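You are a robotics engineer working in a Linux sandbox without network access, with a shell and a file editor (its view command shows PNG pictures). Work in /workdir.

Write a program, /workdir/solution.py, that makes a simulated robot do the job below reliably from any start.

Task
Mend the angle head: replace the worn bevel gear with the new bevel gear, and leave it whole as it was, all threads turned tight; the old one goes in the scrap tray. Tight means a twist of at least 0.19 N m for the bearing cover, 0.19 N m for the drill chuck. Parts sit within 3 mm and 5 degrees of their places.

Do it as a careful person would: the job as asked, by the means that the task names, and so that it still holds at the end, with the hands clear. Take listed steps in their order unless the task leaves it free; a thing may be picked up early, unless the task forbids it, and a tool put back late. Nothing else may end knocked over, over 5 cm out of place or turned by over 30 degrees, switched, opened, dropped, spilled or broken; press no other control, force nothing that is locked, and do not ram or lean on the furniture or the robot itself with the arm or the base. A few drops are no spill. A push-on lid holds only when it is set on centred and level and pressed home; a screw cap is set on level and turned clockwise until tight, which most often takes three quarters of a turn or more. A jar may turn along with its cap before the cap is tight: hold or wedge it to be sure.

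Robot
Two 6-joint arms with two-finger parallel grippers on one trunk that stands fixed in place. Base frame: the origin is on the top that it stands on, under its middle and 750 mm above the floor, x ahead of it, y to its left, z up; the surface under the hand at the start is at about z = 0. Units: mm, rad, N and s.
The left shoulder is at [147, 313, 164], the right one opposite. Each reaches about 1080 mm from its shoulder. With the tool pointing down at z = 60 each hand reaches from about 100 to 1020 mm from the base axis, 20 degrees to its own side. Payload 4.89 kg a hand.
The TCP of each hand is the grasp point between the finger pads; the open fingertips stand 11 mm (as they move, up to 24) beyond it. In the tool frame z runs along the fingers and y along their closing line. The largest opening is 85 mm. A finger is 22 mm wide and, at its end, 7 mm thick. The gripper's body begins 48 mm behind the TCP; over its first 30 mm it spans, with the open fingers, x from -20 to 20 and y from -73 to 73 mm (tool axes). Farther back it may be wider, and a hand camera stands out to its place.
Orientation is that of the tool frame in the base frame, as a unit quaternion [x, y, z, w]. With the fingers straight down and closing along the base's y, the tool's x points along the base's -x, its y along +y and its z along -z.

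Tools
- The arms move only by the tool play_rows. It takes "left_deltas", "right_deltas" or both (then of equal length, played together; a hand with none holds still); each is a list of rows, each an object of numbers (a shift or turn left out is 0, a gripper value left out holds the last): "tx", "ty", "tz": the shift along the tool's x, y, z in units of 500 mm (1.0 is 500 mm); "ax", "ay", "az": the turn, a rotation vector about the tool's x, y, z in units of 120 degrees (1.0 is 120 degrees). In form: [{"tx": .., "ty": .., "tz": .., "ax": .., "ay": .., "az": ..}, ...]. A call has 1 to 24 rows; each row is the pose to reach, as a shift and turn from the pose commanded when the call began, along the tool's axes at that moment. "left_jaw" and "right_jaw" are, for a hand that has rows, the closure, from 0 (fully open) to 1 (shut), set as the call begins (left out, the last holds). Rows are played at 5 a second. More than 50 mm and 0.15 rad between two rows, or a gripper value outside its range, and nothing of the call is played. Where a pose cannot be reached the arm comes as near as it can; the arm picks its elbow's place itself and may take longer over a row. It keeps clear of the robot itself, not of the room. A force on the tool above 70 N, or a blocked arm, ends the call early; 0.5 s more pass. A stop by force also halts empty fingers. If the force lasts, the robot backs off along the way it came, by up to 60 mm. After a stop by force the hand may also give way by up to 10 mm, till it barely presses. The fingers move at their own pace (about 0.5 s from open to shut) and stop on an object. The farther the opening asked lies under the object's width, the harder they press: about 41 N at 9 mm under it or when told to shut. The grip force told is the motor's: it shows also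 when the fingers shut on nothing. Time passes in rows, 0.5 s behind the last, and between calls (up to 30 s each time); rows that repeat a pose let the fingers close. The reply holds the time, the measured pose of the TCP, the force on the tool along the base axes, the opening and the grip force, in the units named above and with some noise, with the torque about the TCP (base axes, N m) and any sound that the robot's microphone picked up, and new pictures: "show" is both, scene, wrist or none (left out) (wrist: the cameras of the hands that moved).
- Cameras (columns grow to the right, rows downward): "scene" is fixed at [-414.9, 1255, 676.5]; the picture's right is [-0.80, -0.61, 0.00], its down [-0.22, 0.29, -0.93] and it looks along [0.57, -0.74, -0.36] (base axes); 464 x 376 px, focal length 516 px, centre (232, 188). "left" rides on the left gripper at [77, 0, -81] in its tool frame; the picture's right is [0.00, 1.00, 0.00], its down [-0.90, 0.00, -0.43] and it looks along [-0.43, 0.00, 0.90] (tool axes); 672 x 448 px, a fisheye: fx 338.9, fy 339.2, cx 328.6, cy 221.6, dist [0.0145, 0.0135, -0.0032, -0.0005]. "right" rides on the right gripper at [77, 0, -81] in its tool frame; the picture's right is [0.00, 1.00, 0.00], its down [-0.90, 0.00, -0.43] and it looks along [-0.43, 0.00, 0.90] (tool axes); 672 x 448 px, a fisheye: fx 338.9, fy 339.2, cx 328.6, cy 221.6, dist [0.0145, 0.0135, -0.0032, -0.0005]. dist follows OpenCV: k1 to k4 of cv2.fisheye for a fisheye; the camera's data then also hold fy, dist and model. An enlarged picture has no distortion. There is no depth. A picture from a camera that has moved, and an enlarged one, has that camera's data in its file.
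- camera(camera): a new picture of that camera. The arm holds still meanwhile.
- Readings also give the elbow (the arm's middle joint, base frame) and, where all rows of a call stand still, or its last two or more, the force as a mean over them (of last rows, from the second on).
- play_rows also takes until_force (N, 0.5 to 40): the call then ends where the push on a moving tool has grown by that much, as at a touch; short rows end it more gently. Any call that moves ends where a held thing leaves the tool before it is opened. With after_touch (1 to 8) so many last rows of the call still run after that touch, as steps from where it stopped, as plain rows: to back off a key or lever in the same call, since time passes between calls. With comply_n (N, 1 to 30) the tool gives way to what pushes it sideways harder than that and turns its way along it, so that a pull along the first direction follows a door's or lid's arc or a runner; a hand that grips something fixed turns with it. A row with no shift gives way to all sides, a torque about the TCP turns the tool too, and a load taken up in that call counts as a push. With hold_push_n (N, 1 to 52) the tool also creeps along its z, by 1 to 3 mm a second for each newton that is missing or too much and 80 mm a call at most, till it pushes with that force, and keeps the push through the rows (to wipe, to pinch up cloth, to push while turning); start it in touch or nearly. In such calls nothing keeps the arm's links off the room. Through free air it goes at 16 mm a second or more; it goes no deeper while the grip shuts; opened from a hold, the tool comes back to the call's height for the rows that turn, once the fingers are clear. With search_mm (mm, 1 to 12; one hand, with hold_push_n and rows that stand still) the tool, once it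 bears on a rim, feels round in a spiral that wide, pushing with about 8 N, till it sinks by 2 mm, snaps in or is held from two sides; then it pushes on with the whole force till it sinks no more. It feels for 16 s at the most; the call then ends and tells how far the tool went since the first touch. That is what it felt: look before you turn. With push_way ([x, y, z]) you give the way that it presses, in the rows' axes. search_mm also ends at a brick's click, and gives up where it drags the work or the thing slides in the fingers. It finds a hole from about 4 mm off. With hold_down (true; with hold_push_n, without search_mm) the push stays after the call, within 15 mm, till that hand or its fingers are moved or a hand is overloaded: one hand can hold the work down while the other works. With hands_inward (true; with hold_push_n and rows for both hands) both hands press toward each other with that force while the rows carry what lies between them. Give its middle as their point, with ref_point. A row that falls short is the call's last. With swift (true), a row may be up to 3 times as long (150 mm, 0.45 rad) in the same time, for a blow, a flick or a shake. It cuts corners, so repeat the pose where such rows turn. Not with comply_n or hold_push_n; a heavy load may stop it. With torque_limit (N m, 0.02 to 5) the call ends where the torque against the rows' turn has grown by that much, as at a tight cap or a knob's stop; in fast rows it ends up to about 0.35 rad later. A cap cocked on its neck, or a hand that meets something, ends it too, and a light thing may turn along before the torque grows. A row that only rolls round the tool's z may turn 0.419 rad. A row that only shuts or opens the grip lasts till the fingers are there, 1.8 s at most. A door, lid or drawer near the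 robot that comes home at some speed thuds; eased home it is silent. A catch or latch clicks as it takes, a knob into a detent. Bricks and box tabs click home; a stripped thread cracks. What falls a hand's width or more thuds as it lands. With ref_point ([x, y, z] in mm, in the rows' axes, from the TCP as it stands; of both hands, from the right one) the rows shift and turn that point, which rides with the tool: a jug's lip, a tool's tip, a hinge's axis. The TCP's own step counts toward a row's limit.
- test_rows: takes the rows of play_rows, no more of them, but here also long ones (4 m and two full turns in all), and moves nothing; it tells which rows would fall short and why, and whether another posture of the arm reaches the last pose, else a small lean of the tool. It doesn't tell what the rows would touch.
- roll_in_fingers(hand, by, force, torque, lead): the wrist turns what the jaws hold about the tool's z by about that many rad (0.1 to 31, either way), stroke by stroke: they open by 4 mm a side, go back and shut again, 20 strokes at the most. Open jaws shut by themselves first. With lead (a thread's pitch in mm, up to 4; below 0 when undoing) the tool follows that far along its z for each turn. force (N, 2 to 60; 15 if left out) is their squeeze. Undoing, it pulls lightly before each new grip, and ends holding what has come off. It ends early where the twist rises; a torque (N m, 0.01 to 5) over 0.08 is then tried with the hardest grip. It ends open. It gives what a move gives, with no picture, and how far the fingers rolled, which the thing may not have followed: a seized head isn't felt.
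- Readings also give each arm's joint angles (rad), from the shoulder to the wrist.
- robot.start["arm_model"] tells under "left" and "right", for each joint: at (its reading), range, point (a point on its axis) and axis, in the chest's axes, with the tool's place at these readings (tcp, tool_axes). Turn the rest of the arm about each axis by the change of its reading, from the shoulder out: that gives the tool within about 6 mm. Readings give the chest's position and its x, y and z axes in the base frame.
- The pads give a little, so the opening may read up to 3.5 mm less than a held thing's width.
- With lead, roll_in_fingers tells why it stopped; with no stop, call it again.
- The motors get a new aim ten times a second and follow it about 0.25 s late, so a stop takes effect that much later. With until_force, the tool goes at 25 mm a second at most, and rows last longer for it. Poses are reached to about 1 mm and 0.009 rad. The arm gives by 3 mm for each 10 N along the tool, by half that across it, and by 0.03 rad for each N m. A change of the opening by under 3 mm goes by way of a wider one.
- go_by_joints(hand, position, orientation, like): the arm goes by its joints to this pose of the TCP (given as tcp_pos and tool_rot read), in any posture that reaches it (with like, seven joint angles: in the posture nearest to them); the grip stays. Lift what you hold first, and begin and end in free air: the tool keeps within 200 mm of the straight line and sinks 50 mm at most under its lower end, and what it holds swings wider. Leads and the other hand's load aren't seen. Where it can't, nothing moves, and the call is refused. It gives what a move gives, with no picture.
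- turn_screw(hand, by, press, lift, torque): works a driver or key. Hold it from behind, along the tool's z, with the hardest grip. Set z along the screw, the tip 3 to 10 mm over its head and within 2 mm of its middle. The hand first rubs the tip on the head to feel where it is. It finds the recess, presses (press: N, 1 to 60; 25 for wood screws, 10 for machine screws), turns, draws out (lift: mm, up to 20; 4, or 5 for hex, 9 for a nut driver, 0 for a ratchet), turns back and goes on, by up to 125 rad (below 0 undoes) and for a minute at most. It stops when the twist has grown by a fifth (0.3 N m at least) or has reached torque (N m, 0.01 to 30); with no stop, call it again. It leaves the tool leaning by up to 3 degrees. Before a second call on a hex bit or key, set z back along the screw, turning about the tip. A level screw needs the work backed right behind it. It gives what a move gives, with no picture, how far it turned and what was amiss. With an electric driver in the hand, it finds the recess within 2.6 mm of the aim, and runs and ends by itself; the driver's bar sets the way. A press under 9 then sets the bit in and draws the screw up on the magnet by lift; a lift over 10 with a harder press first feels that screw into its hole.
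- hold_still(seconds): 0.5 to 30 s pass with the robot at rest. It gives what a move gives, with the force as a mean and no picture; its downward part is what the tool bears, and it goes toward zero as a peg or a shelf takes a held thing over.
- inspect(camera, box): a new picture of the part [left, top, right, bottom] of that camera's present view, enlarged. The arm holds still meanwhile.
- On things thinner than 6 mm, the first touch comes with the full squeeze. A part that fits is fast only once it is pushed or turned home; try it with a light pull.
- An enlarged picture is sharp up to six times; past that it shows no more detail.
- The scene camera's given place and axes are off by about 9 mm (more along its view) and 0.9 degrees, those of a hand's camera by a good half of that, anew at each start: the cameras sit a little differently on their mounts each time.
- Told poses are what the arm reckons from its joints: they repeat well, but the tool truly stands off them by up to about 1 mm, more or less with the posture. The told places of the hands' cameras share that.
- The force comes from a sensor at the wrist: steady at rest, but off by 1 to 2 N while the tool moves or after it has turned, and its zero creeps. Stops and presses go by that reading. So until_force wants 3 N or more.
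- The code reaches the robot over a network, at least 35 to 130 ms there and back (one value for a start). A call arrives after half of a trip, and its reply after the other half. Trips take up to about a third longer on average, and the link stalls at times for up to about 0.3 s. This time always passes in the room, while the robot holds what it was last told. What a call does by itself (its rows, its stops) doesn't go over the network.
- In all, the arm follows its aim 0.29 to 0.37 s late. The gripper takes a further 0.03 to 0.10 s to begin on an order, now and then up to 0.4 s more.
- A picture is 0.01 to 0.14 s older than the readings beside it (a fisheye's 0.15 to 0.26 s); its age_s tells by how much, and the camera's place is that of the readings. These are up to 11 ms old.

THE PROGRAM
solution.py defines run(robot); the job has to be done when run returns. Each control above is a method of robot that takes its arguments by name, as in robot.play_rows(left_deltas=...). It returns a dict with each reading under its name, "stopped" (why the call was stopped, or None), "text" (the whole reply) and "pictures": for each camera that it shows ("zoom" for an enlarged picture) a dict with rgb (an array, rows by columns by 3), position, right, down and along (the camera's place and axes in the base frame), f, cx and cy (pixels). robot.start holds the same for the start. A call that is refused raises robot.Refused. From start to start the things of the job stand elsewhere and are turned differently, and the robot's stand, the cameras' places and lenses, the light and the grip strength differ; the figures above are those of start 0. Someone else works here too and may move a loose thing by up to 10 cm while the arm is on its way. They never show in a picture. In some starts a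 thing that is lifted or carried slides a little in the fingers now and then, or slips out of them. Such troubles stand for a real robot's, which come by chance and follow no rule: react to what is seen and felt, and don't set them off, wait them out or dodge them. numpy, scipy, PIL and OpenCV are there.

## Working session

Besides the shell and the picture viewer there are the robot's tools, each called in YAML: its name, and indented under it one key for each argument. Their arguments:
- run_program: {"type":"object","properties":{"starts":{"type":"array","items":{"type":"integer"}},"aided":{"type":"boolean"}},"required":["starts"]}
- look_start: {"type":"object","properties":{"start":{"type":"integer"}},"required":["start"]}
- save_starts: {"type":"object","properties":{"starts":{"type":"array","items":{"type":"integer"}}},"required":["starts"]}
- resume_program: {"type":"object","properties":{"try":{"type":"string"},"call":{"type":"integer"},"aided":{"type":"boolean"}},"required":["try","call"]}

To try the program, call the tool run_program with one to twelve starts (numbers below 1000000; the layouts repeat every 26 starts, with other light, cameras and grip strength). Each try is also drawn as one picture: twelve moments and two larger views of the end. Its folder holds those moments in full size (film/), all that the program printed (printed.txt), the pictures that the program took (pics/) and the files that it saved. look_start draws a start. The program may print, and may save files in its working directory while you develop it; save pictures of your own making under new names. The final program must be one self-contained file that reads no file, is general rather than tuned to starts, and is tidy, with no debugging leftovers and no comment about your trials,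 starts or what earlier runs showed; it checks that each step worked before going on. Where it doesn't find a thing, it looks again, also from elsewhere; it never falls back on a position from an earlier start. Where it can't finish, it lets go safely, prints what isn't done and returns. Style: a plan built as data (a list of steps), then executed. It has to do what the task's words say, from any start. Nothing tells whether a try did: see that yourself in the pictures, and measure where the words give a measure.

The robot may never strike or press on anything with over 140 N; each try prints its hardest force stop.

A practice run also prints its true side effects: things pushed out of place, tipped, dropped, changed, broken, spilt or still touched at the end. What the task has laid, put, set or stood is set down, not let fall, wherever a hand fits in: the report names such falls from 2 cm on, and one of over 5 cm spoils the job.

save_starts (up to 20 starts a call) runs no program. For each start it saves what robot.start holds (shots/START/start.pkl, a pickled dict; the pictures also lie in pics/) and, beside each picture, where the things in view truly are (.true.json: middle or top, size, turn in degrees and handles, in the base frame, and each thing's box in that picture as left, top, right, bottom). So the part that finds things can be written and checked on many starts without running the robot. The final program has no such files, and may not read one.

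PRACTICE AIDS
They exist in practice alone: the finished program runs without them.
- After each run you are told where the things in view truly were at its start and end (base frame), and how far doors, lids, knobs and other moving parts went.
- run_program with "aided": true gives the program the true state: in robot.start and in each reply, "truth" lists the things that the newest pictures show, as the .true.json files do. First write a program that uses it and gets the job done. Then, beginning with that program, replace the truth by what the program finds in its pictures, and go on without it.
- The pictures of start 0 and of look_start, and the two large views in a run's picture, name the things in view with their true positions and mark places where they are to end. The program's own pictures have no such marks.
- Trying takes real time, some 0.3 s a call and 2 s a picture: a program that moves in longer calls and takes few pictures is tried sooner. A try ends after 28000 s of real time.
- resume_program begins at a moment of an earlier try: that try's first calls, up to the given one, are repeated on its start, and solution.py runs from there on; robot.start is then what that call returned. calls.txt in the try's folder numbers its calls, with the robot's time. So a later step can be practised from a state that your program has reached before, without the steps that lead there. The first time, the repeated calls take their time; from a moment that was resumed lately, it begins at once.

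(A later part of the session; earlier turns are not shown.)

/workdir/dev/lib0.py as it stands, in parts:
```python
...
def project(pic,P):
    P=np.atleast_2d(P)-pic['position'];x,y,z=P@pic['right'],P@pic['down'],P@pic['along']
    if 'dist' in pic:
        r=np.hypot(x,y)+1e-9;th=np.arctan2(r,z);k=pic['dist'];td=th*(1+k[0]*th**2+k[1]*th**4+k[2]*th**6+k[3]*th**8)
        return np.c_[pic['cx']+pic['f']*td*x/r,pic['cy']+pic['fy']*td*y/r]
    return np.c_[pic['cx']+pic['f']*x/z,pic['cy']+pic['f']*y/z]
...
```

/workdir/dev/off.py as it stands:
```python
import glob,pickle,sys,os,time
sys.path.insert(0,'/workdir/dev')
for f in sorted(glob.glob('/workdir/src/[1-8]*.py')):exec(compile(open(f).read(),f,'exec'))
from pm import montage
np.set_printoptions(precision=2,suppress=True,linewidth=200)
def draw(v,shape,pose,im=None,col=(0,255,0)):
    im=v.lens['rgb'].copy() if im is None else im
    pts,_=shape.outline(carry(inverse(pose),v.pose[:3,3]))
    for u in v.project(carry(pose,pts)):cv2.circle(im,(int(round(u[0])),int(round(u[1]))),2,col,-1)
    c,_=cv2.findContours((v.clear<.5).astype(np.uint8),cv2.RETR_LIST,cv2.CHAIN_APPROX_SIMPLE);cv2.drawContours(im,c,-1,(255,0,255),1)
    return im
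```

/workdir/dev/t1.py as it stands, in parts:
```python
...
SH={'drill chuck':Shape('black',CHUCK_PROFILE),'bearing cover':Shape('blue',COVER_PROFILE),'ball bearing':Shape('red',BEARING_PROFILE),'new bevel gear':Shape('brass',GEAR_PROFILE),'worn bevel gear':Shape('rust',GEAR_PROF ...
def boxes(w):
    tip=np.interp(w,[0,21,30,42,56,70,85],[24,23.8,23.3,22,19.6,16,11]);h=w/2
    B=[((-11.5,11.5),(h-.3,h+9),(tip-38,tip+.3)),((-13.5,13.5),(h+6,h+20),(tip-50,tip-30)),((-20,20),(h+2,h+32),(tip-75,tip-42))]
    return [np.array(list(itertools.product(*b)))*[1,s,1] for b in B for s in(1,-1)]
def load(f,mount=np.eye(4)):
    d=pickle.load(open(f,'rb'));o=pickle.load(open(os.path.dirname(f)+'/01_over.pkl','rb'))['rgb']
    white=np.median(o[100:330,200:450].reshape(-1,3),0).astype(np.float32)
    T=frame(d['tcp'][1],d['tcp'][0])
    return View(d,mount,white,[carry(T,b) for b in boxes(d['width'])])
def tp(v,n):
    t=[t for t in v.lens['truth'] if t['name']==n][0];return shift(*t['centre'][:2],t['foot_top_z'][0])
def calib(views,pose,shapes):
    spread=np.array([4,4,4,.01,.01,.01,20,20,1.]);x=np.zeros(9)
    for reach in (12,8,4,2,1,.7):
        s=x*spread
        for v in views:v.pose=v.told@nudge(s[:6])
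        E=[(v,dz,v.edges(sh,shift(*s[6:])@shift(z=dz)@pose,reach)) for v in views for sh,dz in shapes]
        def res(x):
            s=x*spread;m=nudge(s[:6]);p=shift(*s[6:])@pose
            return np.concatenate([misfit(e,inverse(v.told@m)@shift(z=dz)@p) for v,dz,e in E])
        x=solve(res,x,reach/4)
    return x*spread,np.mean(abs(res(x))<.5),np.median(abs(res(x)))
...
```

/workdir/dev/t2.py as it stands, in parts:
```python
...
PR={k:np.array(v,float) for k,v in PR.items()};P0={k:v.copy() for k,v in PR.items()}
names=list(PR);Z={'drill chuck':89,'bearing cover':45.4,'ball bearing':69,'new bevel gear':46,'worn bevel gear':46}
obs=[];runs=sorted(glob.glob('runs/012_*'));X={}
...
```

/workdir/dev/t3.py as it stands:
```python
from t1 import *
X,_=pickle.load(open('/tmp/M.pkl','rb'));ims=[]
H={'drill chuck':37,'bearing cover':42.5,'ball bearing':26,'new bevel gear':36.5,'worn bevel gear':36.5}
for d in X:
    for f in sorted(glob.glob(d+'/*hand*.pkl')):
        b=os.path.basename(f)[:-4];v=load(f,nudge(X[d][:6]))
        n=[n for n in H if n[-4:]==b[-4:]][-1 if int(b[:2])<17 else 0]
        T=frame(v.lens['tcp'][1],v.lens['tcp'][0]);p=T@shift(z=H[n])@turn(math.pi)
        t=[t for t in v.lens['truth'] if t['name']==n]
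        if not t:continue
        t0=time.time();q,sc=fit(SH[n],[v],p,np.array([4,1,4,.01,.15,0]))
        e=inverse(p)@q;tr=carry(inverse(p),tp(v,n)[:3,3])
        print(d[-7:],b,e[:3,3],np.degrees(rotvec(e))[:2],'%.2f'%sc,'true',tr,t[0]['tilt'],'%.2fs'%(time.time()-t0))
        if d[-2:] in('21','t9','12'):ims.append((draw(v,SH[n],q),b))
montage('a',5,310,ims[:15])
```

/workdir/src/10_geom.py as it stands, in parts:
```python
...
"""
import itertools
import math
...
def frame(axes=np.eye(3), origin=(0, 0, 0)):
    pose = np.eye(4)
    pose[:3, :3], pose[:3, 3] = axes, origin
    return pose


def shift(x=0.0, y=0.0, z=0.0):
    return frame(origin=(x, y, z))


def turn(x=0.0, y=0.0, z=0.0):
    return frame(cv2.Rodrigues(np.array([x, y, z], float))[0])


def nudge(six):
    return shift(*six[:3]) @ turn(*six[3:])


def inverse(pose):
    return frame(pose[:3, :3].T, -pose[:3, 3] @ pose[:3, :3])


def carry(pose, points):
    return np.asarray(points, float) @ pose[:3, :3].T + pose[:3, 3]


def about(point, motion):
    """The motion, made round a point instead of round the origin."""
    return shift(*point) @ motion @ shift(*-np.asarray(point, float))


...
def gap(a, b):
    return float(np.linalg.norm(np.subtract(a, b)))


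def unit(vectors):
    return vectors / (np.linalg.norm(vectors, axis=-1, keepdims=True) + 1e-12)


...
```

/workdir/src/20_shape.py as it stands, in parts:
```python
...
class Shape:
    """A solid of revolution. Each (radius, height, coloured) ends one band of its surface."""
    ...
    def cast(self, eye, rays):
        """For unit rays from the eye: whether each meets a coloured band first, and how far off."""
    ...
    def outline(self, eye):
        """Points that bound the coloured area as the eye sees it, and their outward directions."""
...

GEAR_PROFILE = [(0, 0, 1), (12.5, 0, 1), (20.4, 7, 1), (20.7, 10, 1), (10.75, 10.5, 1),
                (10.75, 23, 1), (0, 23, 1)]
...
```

View /workdir/view/a.png

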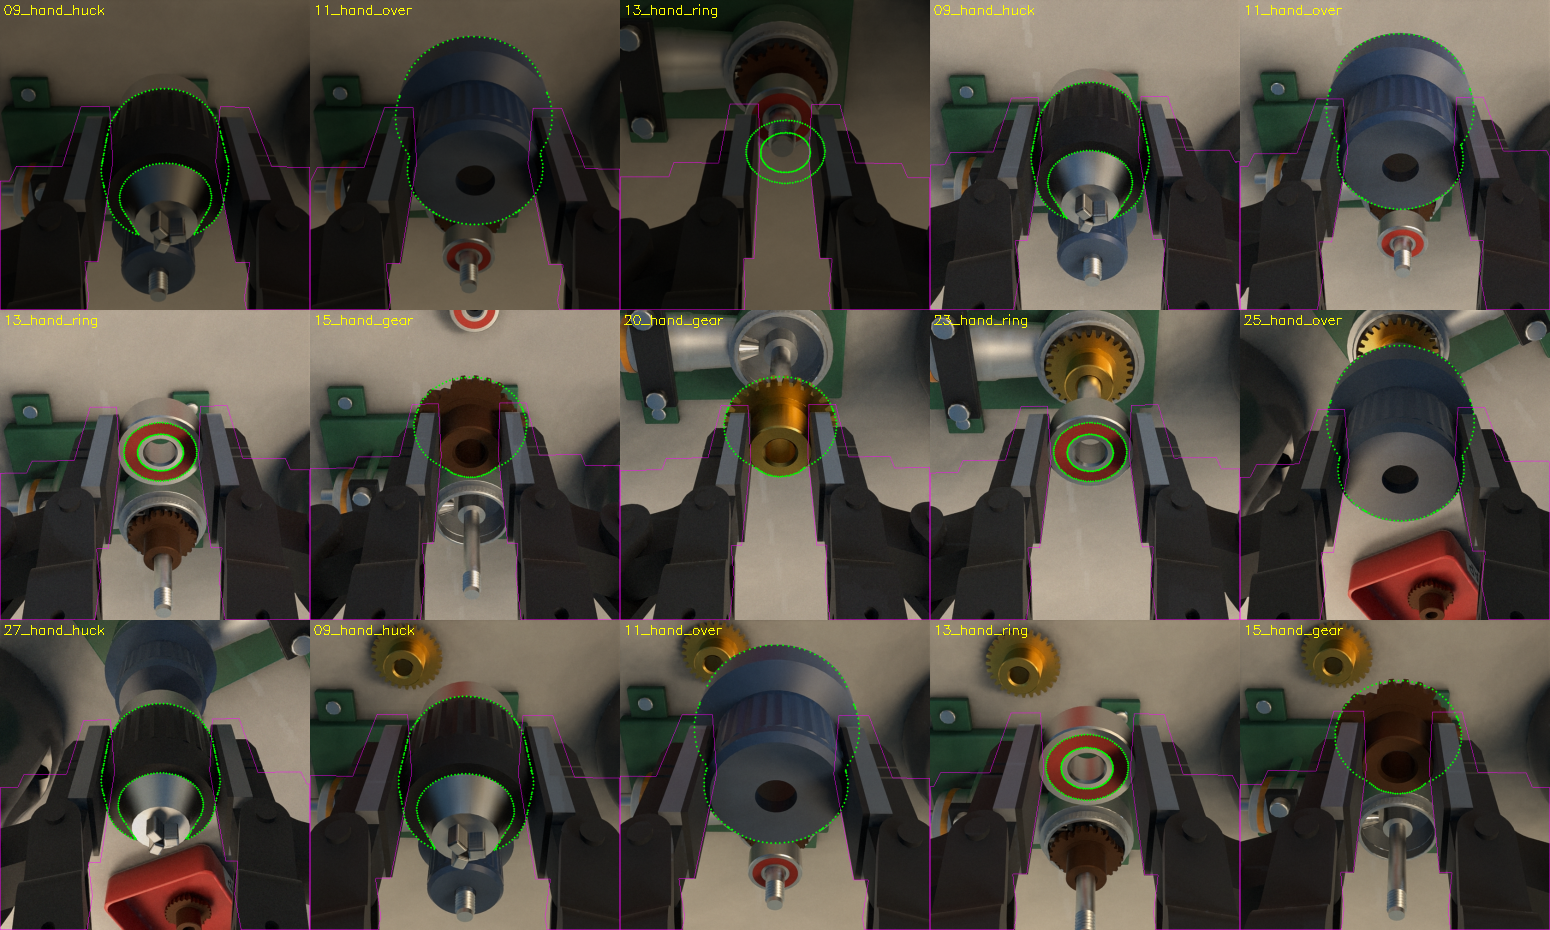

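```bash
cd /workdir; python3 - <<'E'
s=open('src/20_shape.py').read()
i=s.index('GEAR_PROFILE =')
s=s[:i]+'''@dataclass(frozen=True)
class Grip:
    """A way to hold a part across its axis."""
    width: float
    height: float                # where on the axis the pads bear
    bite: float                  # how far the fingertips reach past that point
    floor: float = -math.inf     # the fingers must stay above this height of the part

    def hand(self, slant):
        """The hand's pose in the part's frame, with the fingers slanted off the axis."""
        aside = float(np.clip(15 * slant, -5, 5)) if self.floor > 0 else 0.0
        corner = self.bite * math.cos(slant) + (PAD - abs(aside)) * abs(math.sin(slant))
        return (shift(z=max(self.height, self.floor + corner)) @ stance((0, 0, 0), 0, slant)
                @ shift(-aside, 0, self.bite - fingertip(self.width)))


@dataclass(frozen=True, eq=False)
class Part:
    name: str
    shape: Shape
    grips: tuple                 # the first is the one for work on the spindle
    seat: float                  # height of its foot in the closed head
    rests: tuple                 # the leans at which it can lie
    rights: float                # let go at a lean under this, it settles on its foot
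    pitch: float = 0.0
    thread: float = 0.0          # how far it rises till it is off its thread


GEAR_PROFILE = [(5.5, 0, 1), (12.5, 0, 1), (20.4, 7, 1), (20.7, 10, 1), (10.75, 10.5, 1),
                (10.75, 23, 1), (5.5, 23, 1), (5.5, 0, 0)]
CHUCK_PROFILE = [(0, 0, 0), (16, 0, 0), (16, 12.7, 0), (17.9, 13.3, 1), (18.8, 17.2, 1),
                 (18.8, 32.7, 1), (17.9, 35.5, 1), (15.9, 42.2, 1), (12.5, 42.2, 1),
                 (8.2, 50.2, 0), (4.5, 50.2, 0), (4, 54.7, 0), (0, 54.7, 0)]
COVER_PROFILE = [(0, 0, 1), (27.7, 0, 1), (27.85, 13, 1), (19.7, 19.9, 1), (19.85, 39.5, 1),
                 (18.15, 41.5, 1), (5.5, 41.5, 1), (5.5, 1, 0), (0, 1, 0)]
BEARING_PROFILE = [(0, 0, 0), (7.8, 0, 0), (12.4, 0, 1), (15, 0, 0), (15, 12, 0), (12.4, 12.3, 0),
                   (7.8, 12.3, 1), (0, 12, 0)]
GEAR_GRIPS = (Grip(21.5, 16, 4, floor=12.3), Grip(41, 8.5, 6))

CHUCK = Part("drill chuck", Shape("black", CHUCK_PROFILE), (Grip(37, 25, 11),),
             seat=89, rests=(0, math.pi / 2), rights=0.2, pitch=1.0, thread=4.0)
COVER = Part("bearing cover", Shape("blue", COVER_PROFILE),
             (Grip(40, 28, 8, floor=21), Grip(55.5, 7, 10)),
             seat=45, rests=(0, 1.86, math.pi), rights=0.6, pitch=1.5, thread=5.0)
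BEARING = Part("ball bearing", Shape("red", BEARING_PROFILE), (Grip(30, 5, 4, floor=1.8),),
               seat=69, rests=(0, math.pi / 2), rights=0.9)
WORN_GEAR = Part("worn bevel gear", Shape("rust", GEAR_PROFILE), GEAR_GRIPS,
                 seat=46, rests=(0, 2.22, math.pi), rights=1.25)
NEW_GEAR = Part("new bevel gear", Shape("brass", GEAR_PROFILE), GEAR_GRIPS,
                seat=46, rests=(0, 2.22, math.pi), rights=1.25)
SPINDLE_TOP = 100


'''
open('src/20_shape.py','w').write(s)
E
cat > src/15_robot.py <<'E'
# ---------------------------------------------------------------------------- the right arm's build

UPPER_ARM, FOREARM, SIDESTEP, WRIST_LINK, HAND_LENGTH = 425, 392, 133, 100, 242
SHOULDER, LEFT_BASE = np.array([60.0, -420.0, 164.0]), np.array([60.0, 420.0])
FULL_STRETCH, EASY_STRETCH, FULL_ROLL = 814, 802, 2.95
PAD = 11                         # half the width of a finger


def stance(point, heading, tilt):
    """The hand pointing down with its camera toward the heading, then leant to that side."""
    return shift(*point) @ turn(z=heading) @ turn(x=math.pi) @ turn(y=-tilt)


def fingertip(opening):
    """How far the fingertips stand beyond the TCP."""
    return float(np.interp(opening, [0, 21, 30, 42, 56, 70, 85], [24, 23.8, 23.3, 22, 19.6, 16, 11]))


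def finger_boxes(opening):
    """Ranges along the tool's x, y and z of boxes that hold the fingers."""
    tip, half = fingertip(opening), opening / 2
    one = [((-PAD, PAD), (half, half + 8), (tip - 38, tip)),
           ((-PAD, PAD), (half + 7, half + 14), (tip - 45, tip - 16)),
           ((-19, 19), (half + 3, half + 31), (tip - 75, tip - 42))]
    return one + [(x, (-y[1], -y[0]), z) for x, y, z in one]


@functools.lru_cache
def hand_skin(opening):
    """Points all over the fingers, the gripper's body and the camera, in the tool's frame."""
    boxes = finger_boxes(opening) + [((-20, 20), (-63, 63), (-90, -48)),
                                     ((-38, 38), (-40, 40), (-200, -75)),
                                     ((38, 98), (-23, 23), (-120, -72))]
    points = []
    for box in boxes:
        spacing = 9 if box[2][1] > -60 else 16
        axes = [np.linspace(a, b, 1 + math.ceil((b - a) / spacing)) for a, b in box]
        grid = np.array(list(itertools.product(*axes)))
        points.append(grid[(grid[..., None] == np.array(box)).any((1, 2))])
    return np.vstack(points)


class Posture:
    """Where the arm's joints are for given TCP points and finger directions (any number)."""

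    def __init__(self, point, along):
        self.knuckle = point - HAND_LENGTH * along
        x, y, _ = (self.knuckle - SHOULDER).T
        swing = np.arctan2(y, x) - np.arcsin(np.minimum(SIDESTEP / np.hypot(x, y), 1))
        self.side = np.stack([-np.sin(swing), np.cos(swing), 0 * swing], -1)
        self.link = unit(np.cross(self.side, along))
        self.across = np.cross(along, self.link)
        self.wrist = self.knuckle + WRIST_LINK * self.link - SIDESTEP * self.side
        self.stretch = np.linalg.norm(self.wrist - SHOULDER, axis=-1)

    @classmethod
    def of(cls, poses):
        posture = cls(poses[..., :3, 3], poses[..., :3, 2])
        posture.roll = np.arctan2(np.sum(poses[..., :3, 0] * posture.across, -1),
                                  np.sum(poses[..., :3, 0] * posture.link, -1))
        posture.possible = ((posture.stretch < FULL_STRETCH) & (posture.stretch > 250)
                            & (np.abs(posture.roll) < FULL_ROLL)
                            & (np.abs(np.sum(poses[..., :3, 2] * posture.side, -1)) < 0.8))
        return posture

    def skin(self):
        """Points on the undersides of the wrist, the forearm and the elbow."""
        line, stretch = unit(self.wrist - SHOULDER), self.stretch[:, None]
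        ahead = (stretch ** 2 + UPPER_ARM ** 2 - FOREARM ** 2) / (2 * stretch)
        elbow = (SHOULDER + ahead * line
                 + np.sqrt(np.maximum(UPPER_ARM ** 2 - ahead ** 2, 0)) * np.cross(line, self.side))
        balls = [self.knuckle, self.knuckle + WRIST_LINK * self.link, self.wrist + 65 * self.side,
                 elbow + 150 * self.side] + list(np.linspace(self.wrist, elbow, 6))
        ball = 58 * unit(np.array(list(itertools.product((-1, 0, 1), (-1, 0, 1), (-1, 0)))))
        return (np.stack(balls, 1)[:, :, None] + ball).reshape(len(elbow), -1, 3)


def eased(pose):
    """The pose, leant about its TCP just so far that the arm reaches it with ease."""
    for _ in range(45):
        posture = Posture.of(pose)
        if posture.stretch < EASY_STRETCH:
            break
        pose = about(pose[:3, 3], turn(*-0.02 * posture.side)) @ pose
    return pose


def between(start, end, stride, swing=0.125):
    """Poses from start (left out) to end, in a straight line and within the last joint's range."""
    first, last = Posture.of(start).roll, Posture.of(end).roll
    count = max(1, math.ceil(gap(start[:3, 3], end[:3, 3]) / stride), int(abs(last - first) / swing))
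    while True:
        poses = np.linspace(start, end, count + 1)
        along, roll = unit(poses[:, :3, 2]), np.linspace(first, last, count + 1)[:, None]
        posture = Posture(poses[:, :3, 3], along)
        camera_side = np.cos(roll) * posture.link + np.sin(roll) * posture.across
        poses[:, :3, :3] = np.stack([camera_side, np.cross(along, camera_side), along], -1)
        if np.linalg.norm(np.diff(poses[:, :3, :3], axis=0), axis=(1, 2)).max() < swing * math.sqrt(2):
            return poses[1:]
        count += 1


E
sed -i 's/^import itertools/import functools\nimport itertools/' src/10_geom.py
cat > src/30_vision.py <<'E'
# ---------------------------------------------------------------------------- seeing

def ramp(values, low, high):
    return np.clip((values - low) / (high - low), 0, 1)


def colour_shares(level):
    """How much each pixel looks like each colour of the job, from its logarithmic levels."""
    warm, yellow = level[..., 0] - level[..., 1], level[..., 1] - level[..., 2]
    shares = {
        "red": ramp(np.minimum(warm - yellow, warm), 0.2, 0.6),
        "green": ramp(np.minimum(-warm, 2.4 * yellow), 0.15, 0.35),
        "blue": ramp(np.minimum(-yellow, 0.03 - warm), 0.07, 0.2),
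        "brass": ramp(np.minimum(yellow - warm, 0.35 + 1.5 * warm), 0.15, 0.5),
        "rust": ramp(np.minimum(warm, yellow), 0.1, 0.3) * ramp(np.abs(warm - yellow), 0.45, 0.25),
    }
    shares["plain"] = np.clip(1 - sum(shares.values()), 0, 1)
    shares["black"] = shares["plain"] * ramp(level.max(-1), -0.45, -1.2)
    return shares


class View:
    """A picture of the hand camera, with the bench taken as grey and the fingers marked."""

    def __init__(self, picture, mount, grey, fingers):
        self.lens = picture
        self.told = frame(np.c_[picture["right"], picture["down"], picture["along"]],
                          picture["position"])
        self.pose = self.told @ mount
        smooth = cv2.GaussianBlur(picture["rgb"].astype(np.float32), (0, 0), 0.8)
        self.level = np.log((smooth + 4) / (grey + 4)).astype(np.float32)
        self.shares = colour_shares(self.level)
        self.clear = np.ones(smooth.shape[:2], np.float32)
        for corners in fingers:
            cv2.fillConvexPoly(self.clear, cv2.convexHull(self.project(corners).astype(np.int32)), 0)

    def fill_teeth(self, colour, distance):
        """Close the gaps between a gear's teeth, so that its outline is round."""
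        size = int(5 * self.lens["f"] / distance) | 1
        disc = cv2.getStructuringElement(cv2.MORPH_ELLIPSE, (size, size))
        self.shares[colour] = cv2.morphologyEx(self.shares[colour], cv2.MORPH_CLOSE, disc)

    def project(self, points):
        return project(self.lens, self.pose, points)

    def sample(self, image, points):
        """Values of an image of this view at a two-dimensional array of points."""
        return cv2.remap(image, self.project(points).astype(np.float32), None, cv2.INTER_LINEAR)

    def edges(self, shape, pose, reach):
        """Edges within reach of the outline: the outline's points, the normals of the planes
        through the camera that their edges lie in, and how many points were in sight."""
        eye = carry(inverse(pose), self.pose[:3, 3])
        points, outward = shape.outline(eye)
        if not len(points):
            return points, outward, 0
        offsets = np.arange(-reach - 0.6, reach + 0.65, 0.1)
        lines = carry(pose, points[:, None] + outward[:, None] * offsets[:, None])
        blur = max(2.0, 12 * gap(eye, shape.middle) / self.lens["f"])
        fall, step = (-2.5 * blur * ndimage.gaussian_filter1d(self.sample(image, lines), blur, 1, 1)
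                      for image in (self.shares[shape.colour], self.level))
        clear = ndimage.minimum_filter1d(self.sample(self.clear, lines), 11) > 0.99
        strength = clear * (fall + (reach < 3) * 0.6 * np.tanh(np.linalg.norm(step, axis=-1) / 0.6))
        best = np.arange(len(points)), (strength * np.exp(-(offsets / reach) ** 2)).argmax(1)
        in_sight = clear[:, len(offsets) // 2]
        found = in_sight & (strength[best] > 0.2)
        edge = carry(inverse(self.pose), lines[best])
        outward = outward @ (inverse(self.pose) @ pose)[:3, :3].T
        return points[found], unit(np.cross(edge, np.cross(outward, edge)))[found], in_sight.sum()

    def match(self, shape, pose, reach):
        """Slide a part over the bench to where its coloured area matches the picture best.
        Gives the pose and the contrast there between that area and its border."""
        eye, middle = self.pose[:3, 3], carry(pose, shape.middle)
        right = unit(np.cross(self.pose[:3, 1], middle - eye))
        down = unit(np.cross(middle - eye, right))
        steps = np.arange(-40 - reach, 41 + reach)
        screen = middle + steps[:, None, None] * down + steps[:, None] * right
        rays = unit(screen[reach:reach + 81, reach:reach + 81].reshape(-1, 3) - eye) @ pose[:3, :3]
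        area = shape.cast(carry(inverse(pose), eye), rays)[0].reshape(81, 81).astype(np.float32)
        border = cv2.dilate(area, cv2.getStructuringElement(cv2.MORPH_ELLIPSE, (5, 5))) - area
        clear = self.sample(self.clear, screen)
        share = clear * self.sample(self.shares[shape.colour], screen)
        inside, around = (cv2.matchTemplate(share, zone, cv2.TM_CCORR)
                          / np.maximum(cv2.matchTemplate(clear, zone, cv2.TM_CCORR), 0.6 * zone.sum() + 20)
                          for zone in (area, border))
        _, contrast, _, (column, row) = cv2.minMaxLoc(inside - around)
        ray = screen[row + 40, column + 40] - eye
        return shift(*(eye + ray * (middle[2] - eye[2]) / ray[2] - middle)) @ pose, contrast


def project(lens, camera, points):
    seen = carry(inverse(camera), points)
    if "dist" in lens:
        aside = np.hypot(seen[..., :1], seen[..., 1:2]) + 1e-9
        angle = np.minimum(np.arctan2(aside, seen[..., 2:]), 1.5)
        scale = angle * np.polyval([*lens["dist"][::-1], 1], angle ** 2) / aside
    else:
        scale = 1 / np.maximum(seen[..., 2:], 1)
    return seen[..., :2] * scale * [lens["f"], lens.get("fy", lens["f"])] + [lens["cx"], lens["cy"]]


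def misfit(edges, part_in_camera):
    points, planes, _ = edges
    return np.sum(carry(part_in_camera, points) * planes, axis=1)


def solve(residuals, x, scale):
    """Robust least squares that also keeps each unknown near zero, give or take one."""
    for _ in range(4):
        errors = residuals(x)
        slopes = np.array([(residuals(x + step) - errors) * 1e4 for step in np.eye(len(x)) / 1e4])
        weighed = slopes / (1 + (errors / scale) ** 2)
        x = x - np.linalg.solve(weighed @ slopes.T + np.eye(len(x)) / 4, weighed @ errors + x / 4)
    return x


def fit(shape, views, pose, spread, reaches=(4, 2, 1, 0.7)):
    """Refine a part's pose on its outline. The spread says how far each of its six ways (own
    axes, about its middle) may be off. Gives the pose and a score from 0 to 1."""
    def moved(x):
        return pose @ about(shape.middle, nudge(x * spread))

    def residuals(x):
        placed = moved(x)
        return np.concatenate([misfit(e, inverse(v.pose) @ placed) for e, v in zip(edges, views)])

    x = np.zeros(6)
    for reach in reaches:
        edges = [view.edges(shape, moved(x), reach) for view in views]
        x = solve(residuals, x, reach / 4)
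    outlined = np.sum(np.abs(residuals(x)) < 0.45) / max(sum(count for *_, count in edges), 40)
    contrast = np.mean([view.match(shape, moved(x), 0)[1] for view in views])
    return moved(x), float(outlined * ramp(contrast, 0.05, 0.3))


def calibrate(views, chuck):
    """From views of the closed head and the chuck's rough pose: how the camera truly sits on its
    mount, the chuck's pose, and the share of its outline that fits."""
    spread = np.array([4, 4, 8, 0.01, 0.01, 0.01, 10, 10, 0.03])
    seen = [(CHUCK.shape, np.eye(4)), (COVER.shape, shift(z=COVER.seat - CHUCK.seat))]

    def unknowns(x):
        return nudge((x * spread)[:6]), shift(*(x * spread)[6:]) @ chuck

    def residuals(x):
        mount, pose = unknowns(x)
        return np.concatenate([misfit(e, inverse(view.told @ mount) @ pose @ below)
                               for view, below, e in edges])

    edges = []
    for view in views:
        alone = fit(CHUCK.shape, [view], view.match(CHUCK.shape, chuck, 25)[0], [8, 8, 8, 0, 0, 0])[0]
        edges.append((view, np.eye(4), view.edges(CHUCK.shape, alone, 1)))
    x = solve(residuals, np.zeros(9), 10)
    for reach in (2, 1, 0.7):
        mount, pose = unknowns(x)
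        for view in views:
            view.pose = view.told @ mount
        edges = [(view, below, view.edges(shape, pose @ below, reach))
                 for view in views for shape, below in seen]
        x = solve(residuals, x, reach / 4)
    return *unknowns(x), np.sum(np.abs(residuals(x)) < 0.45) / max(sum(e[2] for *_, e in edges), 40)


E
python3 - <<'E'
s=open('/workdir/dev/t1.py').read()
i=s.index('def boxes');j=s.index('def load')
s=s[:i]+"def boxes(w):return [np.array(list(itertools.product(*b))) for b in finger_boxes(w)]\n"+s[j:]
s=s.replace("    return View(d,mount,white,[carry(T,b) for b in boxes(d['width'])])","""    v=View(d,mount,white,[carry(T,b) for b in boxes(d['width'])])
    if 'gear' in f or '14_st' in f or '21_st' in f:
        for c in('brass','rust'):v.fill_teeth(c,130 if 'hand' in f else 185)
    return v""")
i=s.index('def calib');s=s[:i]
open('/workdir/dev/t1.py','w').write(s)
E
sed -i "s/'bearing cover':45.4/'bearing cover':45/; s/43\.6/44/g" dev/t2.py; python3 dev/t2.py | tail -12 | cut -c1-250; python3 dev/t3.py
```

```text
0.8 {'drill chuck': 0.059, 'bearing cover': 0.092, 'ball bearing': 0.008, 'worn bevel gear': 0.2, 'new bevel gear': 0.133}
runs/012_start12 [-2.41 -3.29 -5.29] [ 0.44  0.03 -0.28] [ 0.41  0.09 -0.42] [-0.13  0.09  0.05] [ 0.29 -0.15 -0.13] [ 0.08 -0.07 -0.07] [ 0.13 -0.2  -0.32] [0.08 0.33 0.27]
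runs/012_start2 [-1.65  1.07  5.89] [ 0.2  -0.16  0.15] [-0.19  0.37  0.28] [-0.18  0.03 -0.03] [0.08 0.16 0.2 ] [0.05 0.22 0.12] [-0.11  0.04  0.08] [-0.14 -0.15 -0.2 ]
runs/012_start20 [ 0.41  1.99 -9.79] [ 0.16  0.31 -0.41] [-0.26  0.23 -0.47] [0.1  0.13 0.01] [ 0.07 -0.03  0.04] [-0.17 -0.04  0.09] [ 0.12 -0.15 -0.56] [-0.17  0.13  0.23]
runs/012_start21 [  0.63  -2.91 -14.19] [ 0.38 -0.47  0.68] [-0.3   0.78 -0.22] [-0.19 -0.11 -0.1 ] [ 0.11 -0.08  0.  ] [0.01 0.03 0.05] [-0.08  0.02 -0.25] [-0.06 -0.22 -0.08]
runs/012_start5 [-1.59  5.4  -9.25] [-0.26  0.18  0.06] [ 0.36  0.23 -0.41] [-0.1  -0.03 -0.05] [ 0.03 -0.09 -0.06] [-0.01 -0.15 -0.07] [ 0.18 -0.08 -0.28] [-0.05  0.1   0.13]
runs/012_start9 [ 0.7  -0.65  1.21] [ 0.3 -0.2 -0.4] [-0.24  0.85 -0.29] [-0.2   0.08  0.04] [0.26 0.07 0.13] [-0.02  0.17  0.18] [ 0.05 -0.19 -0.5 ] [-0.16 -0.15 -0.02]
drill chuck [[0.0, 0.0], [16.0, 0.0], [16.0, 12.7], [17.86, 13.03], [18.81, 17.26], [18.84, 32.6], [17.89, 35.49], [15.9, 42.09], [12.5, 41.91], [8.2, 50.08], [4.5, 50.2], [3.92, 54.63], [-0.0, 54.7]]
bearing cover [[0.0, 0.0], [27.64, -0.41], [27.88, 12.8], [19.87, 19.87], [19.92, 39.25], [18.07, 41.48], [5.49, 41.6], [5.5, 1.0], [0.0, 1.0]]
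ball bearing [[0.0, 0.0], [7.8, 0.0], [12.4, 0.0], [15.0, 0.0], [15.0, 12.0], [12.37, 12.6], [7.79, 12.66], [0.0, 12.0]]
new bevel gear [[5.5, 0.0], [12.5, 0.0], [20.15, 7.09], [20.81, 9.75], [10.75, 10.5], [10.75, 23.0], [5.27, 23.04], [5.49, -0.0]]
worn bevel gear [[5.5, 0.0], [12.5, 0.0], [20.61, 7.01], [20.51, 9.8], [10.75, 10.5], [10.75, 23.0], [5.11, 23.47], [5.5, -0.0]]
start12 09_hand_huck [ 0.03  0.14 -0.03] [-0.16  0.26] 1.00 true [ 0.75 -0.15 -0.1 ] 0 0.02s
start12 11_hand_over [ 0.08 -0.45 -1.49] [ 0.   -0.03] 0.98 true [ 0.38 -0.75 -1.21] 0 0.02s
start12 13_hand_ring [0.03 0.13 1.42] [-0.01  3.05] 0.03 true [ -5.72  -0.42 -33.71] 0 0.02s
_start2 09_hand_huck [-0.5  -0.66  0.38] [0.01 0.14] 0.99 true [-0.24 -0.75 -1.2 ] 0 0.02s
_start2 11_hand_over [-0.31 -0.58 -7.28] [ 0.16 -3.61] 0.70 true [-0.07 -0.53 -7.5 ] 0 0.02s
_start2 20_hand_gear [-6.33 -0.66 -1.54] [0.02 0.44] 1.00 true [-7.01 -0.82 -3.28] 0 0.02s
_start2 23_hand_ring [ 8.1  -0.89 -3.67] [ -0.06 -29.32] 0.21 true [-3.39  0.21 20.4 ] 2 0.02s
start21 09_hand_huck [-1.09 -0.1  -0.59] [-0.06  0.12] 1.00 true [-0.11  0.19 -1.3 ] 0 0.02s
start21 11_hand_over [-0.65  0.11 -1.09] [0.12 0.09] 0.97 true [ 0.52  0.02 -0.9 ] 0 0.02s
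start21 13_hand_ring [-0.86 -0.44 -0.45] [ 0.16 -0.32] 1.00 true [ 0.01  0.31 -0.3 ] 0 0.02s
start21 15_hand_gear [-0.45 -0.45  1.03] [ 0.08 -0.25] 0.88 true [-0.45  0.05  0.2 ] 0 0.02s
start21 20_hand_gear [ 0.03 -0.72  0.43] [ 0.18 -0.45] 0.99 true [ 0.05 -0.25  0.  ] 0 0.02s
start21 23_hand_ring [-1.16 -0.07 -0.13] [0.   0.39] 1.00 true [-0.04 -0.01  0.2 ] 0 0.02s
start21 25_hand_over [-0.79  0.43  3.63] [-0.01 10.36] 0.61 true [-0.67  0.53 -0.4 ] 1 0.02s
start21 27_hand_huck [0.1  0.56 0.34] [ 0.08 -0.37] 0.97 true [-0.49 -0.69  0.3 ] 0 0.02s
_start5 09_hand_huck [0.02 0.63 0.03] [-0.05  0.28] 0.99 true [ 0.36 -0.05 -0.4 ] 0 0.02s
_start5 11_hand_over [0.11 0.43 0.07] [-0.12  0.4 ] 0.96 true [-0.22 -0.1   0.1 ] 0 0.02s
_start5 13_hand_ring [0.26 0.63 0.67] [0.05 0.08] 1.00 true [-0.1 -0.2  0.7] 0 0.02s
_start5 15_hand_gear [ 0.29  0.28 -0.1 ] [ 0.05 -0.76] 0.86 true [-0.15  0.35 -0.1 ] 0 0.02s
_start5 20_hand_gear [0.7  0.73 0.43] [-0.21  0.24] 0.95 true [ 0.35 -0.15  0.6 ] 0 0.02s
_start5 23_hand_ring [-0.37  0.58  0.05] [0.07 0.14] 1.00 true [-0.13 -0.4  -0.1 ] 0 0.02s
_start5 25_hand_over [ 0.71 -0.47  4.25] [-0.04  8.92] 0.61 true [-0.62  0.26 -0.  ] 0 0.02s
_start5 27_hand_huck [ 0.28 -0.37 -0.18] [ 0.01 -0.07] 0.96 true [-0.83 -0.43 -0.7 ] 0 0.02s
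_start9 09_hand_huck [-0.24 -0.53 -0.46] [-0.09  0.22] 1.00 true [ 0.95 -0.46 -0.8 ] 0 0.02s
_start9 11_hand_over [-0.76 -0.26 -0.42] [0.15 0.2 ] 0.97 true [-0.14  0.44 -1.5 ] 0 0.02s
_start9 13_hand_ring [-1.14 -0.07  0.73] [ 0.09 -0.  ] 1.00 true [0.27 0.5  0.3 ] 0 0.02s
_start9 15_hand_gear [ 0.47 -0.41  1.55] [ 0.09 -0.48] 0.88 true [0.5 0.2 0.6] 0 0.02s
_start9 20_hand_gear [-0.73  0.04  0.48] [0.06 0.95] 1.00 true [-0.4 -0.  -0.1] 0 0.02s
```

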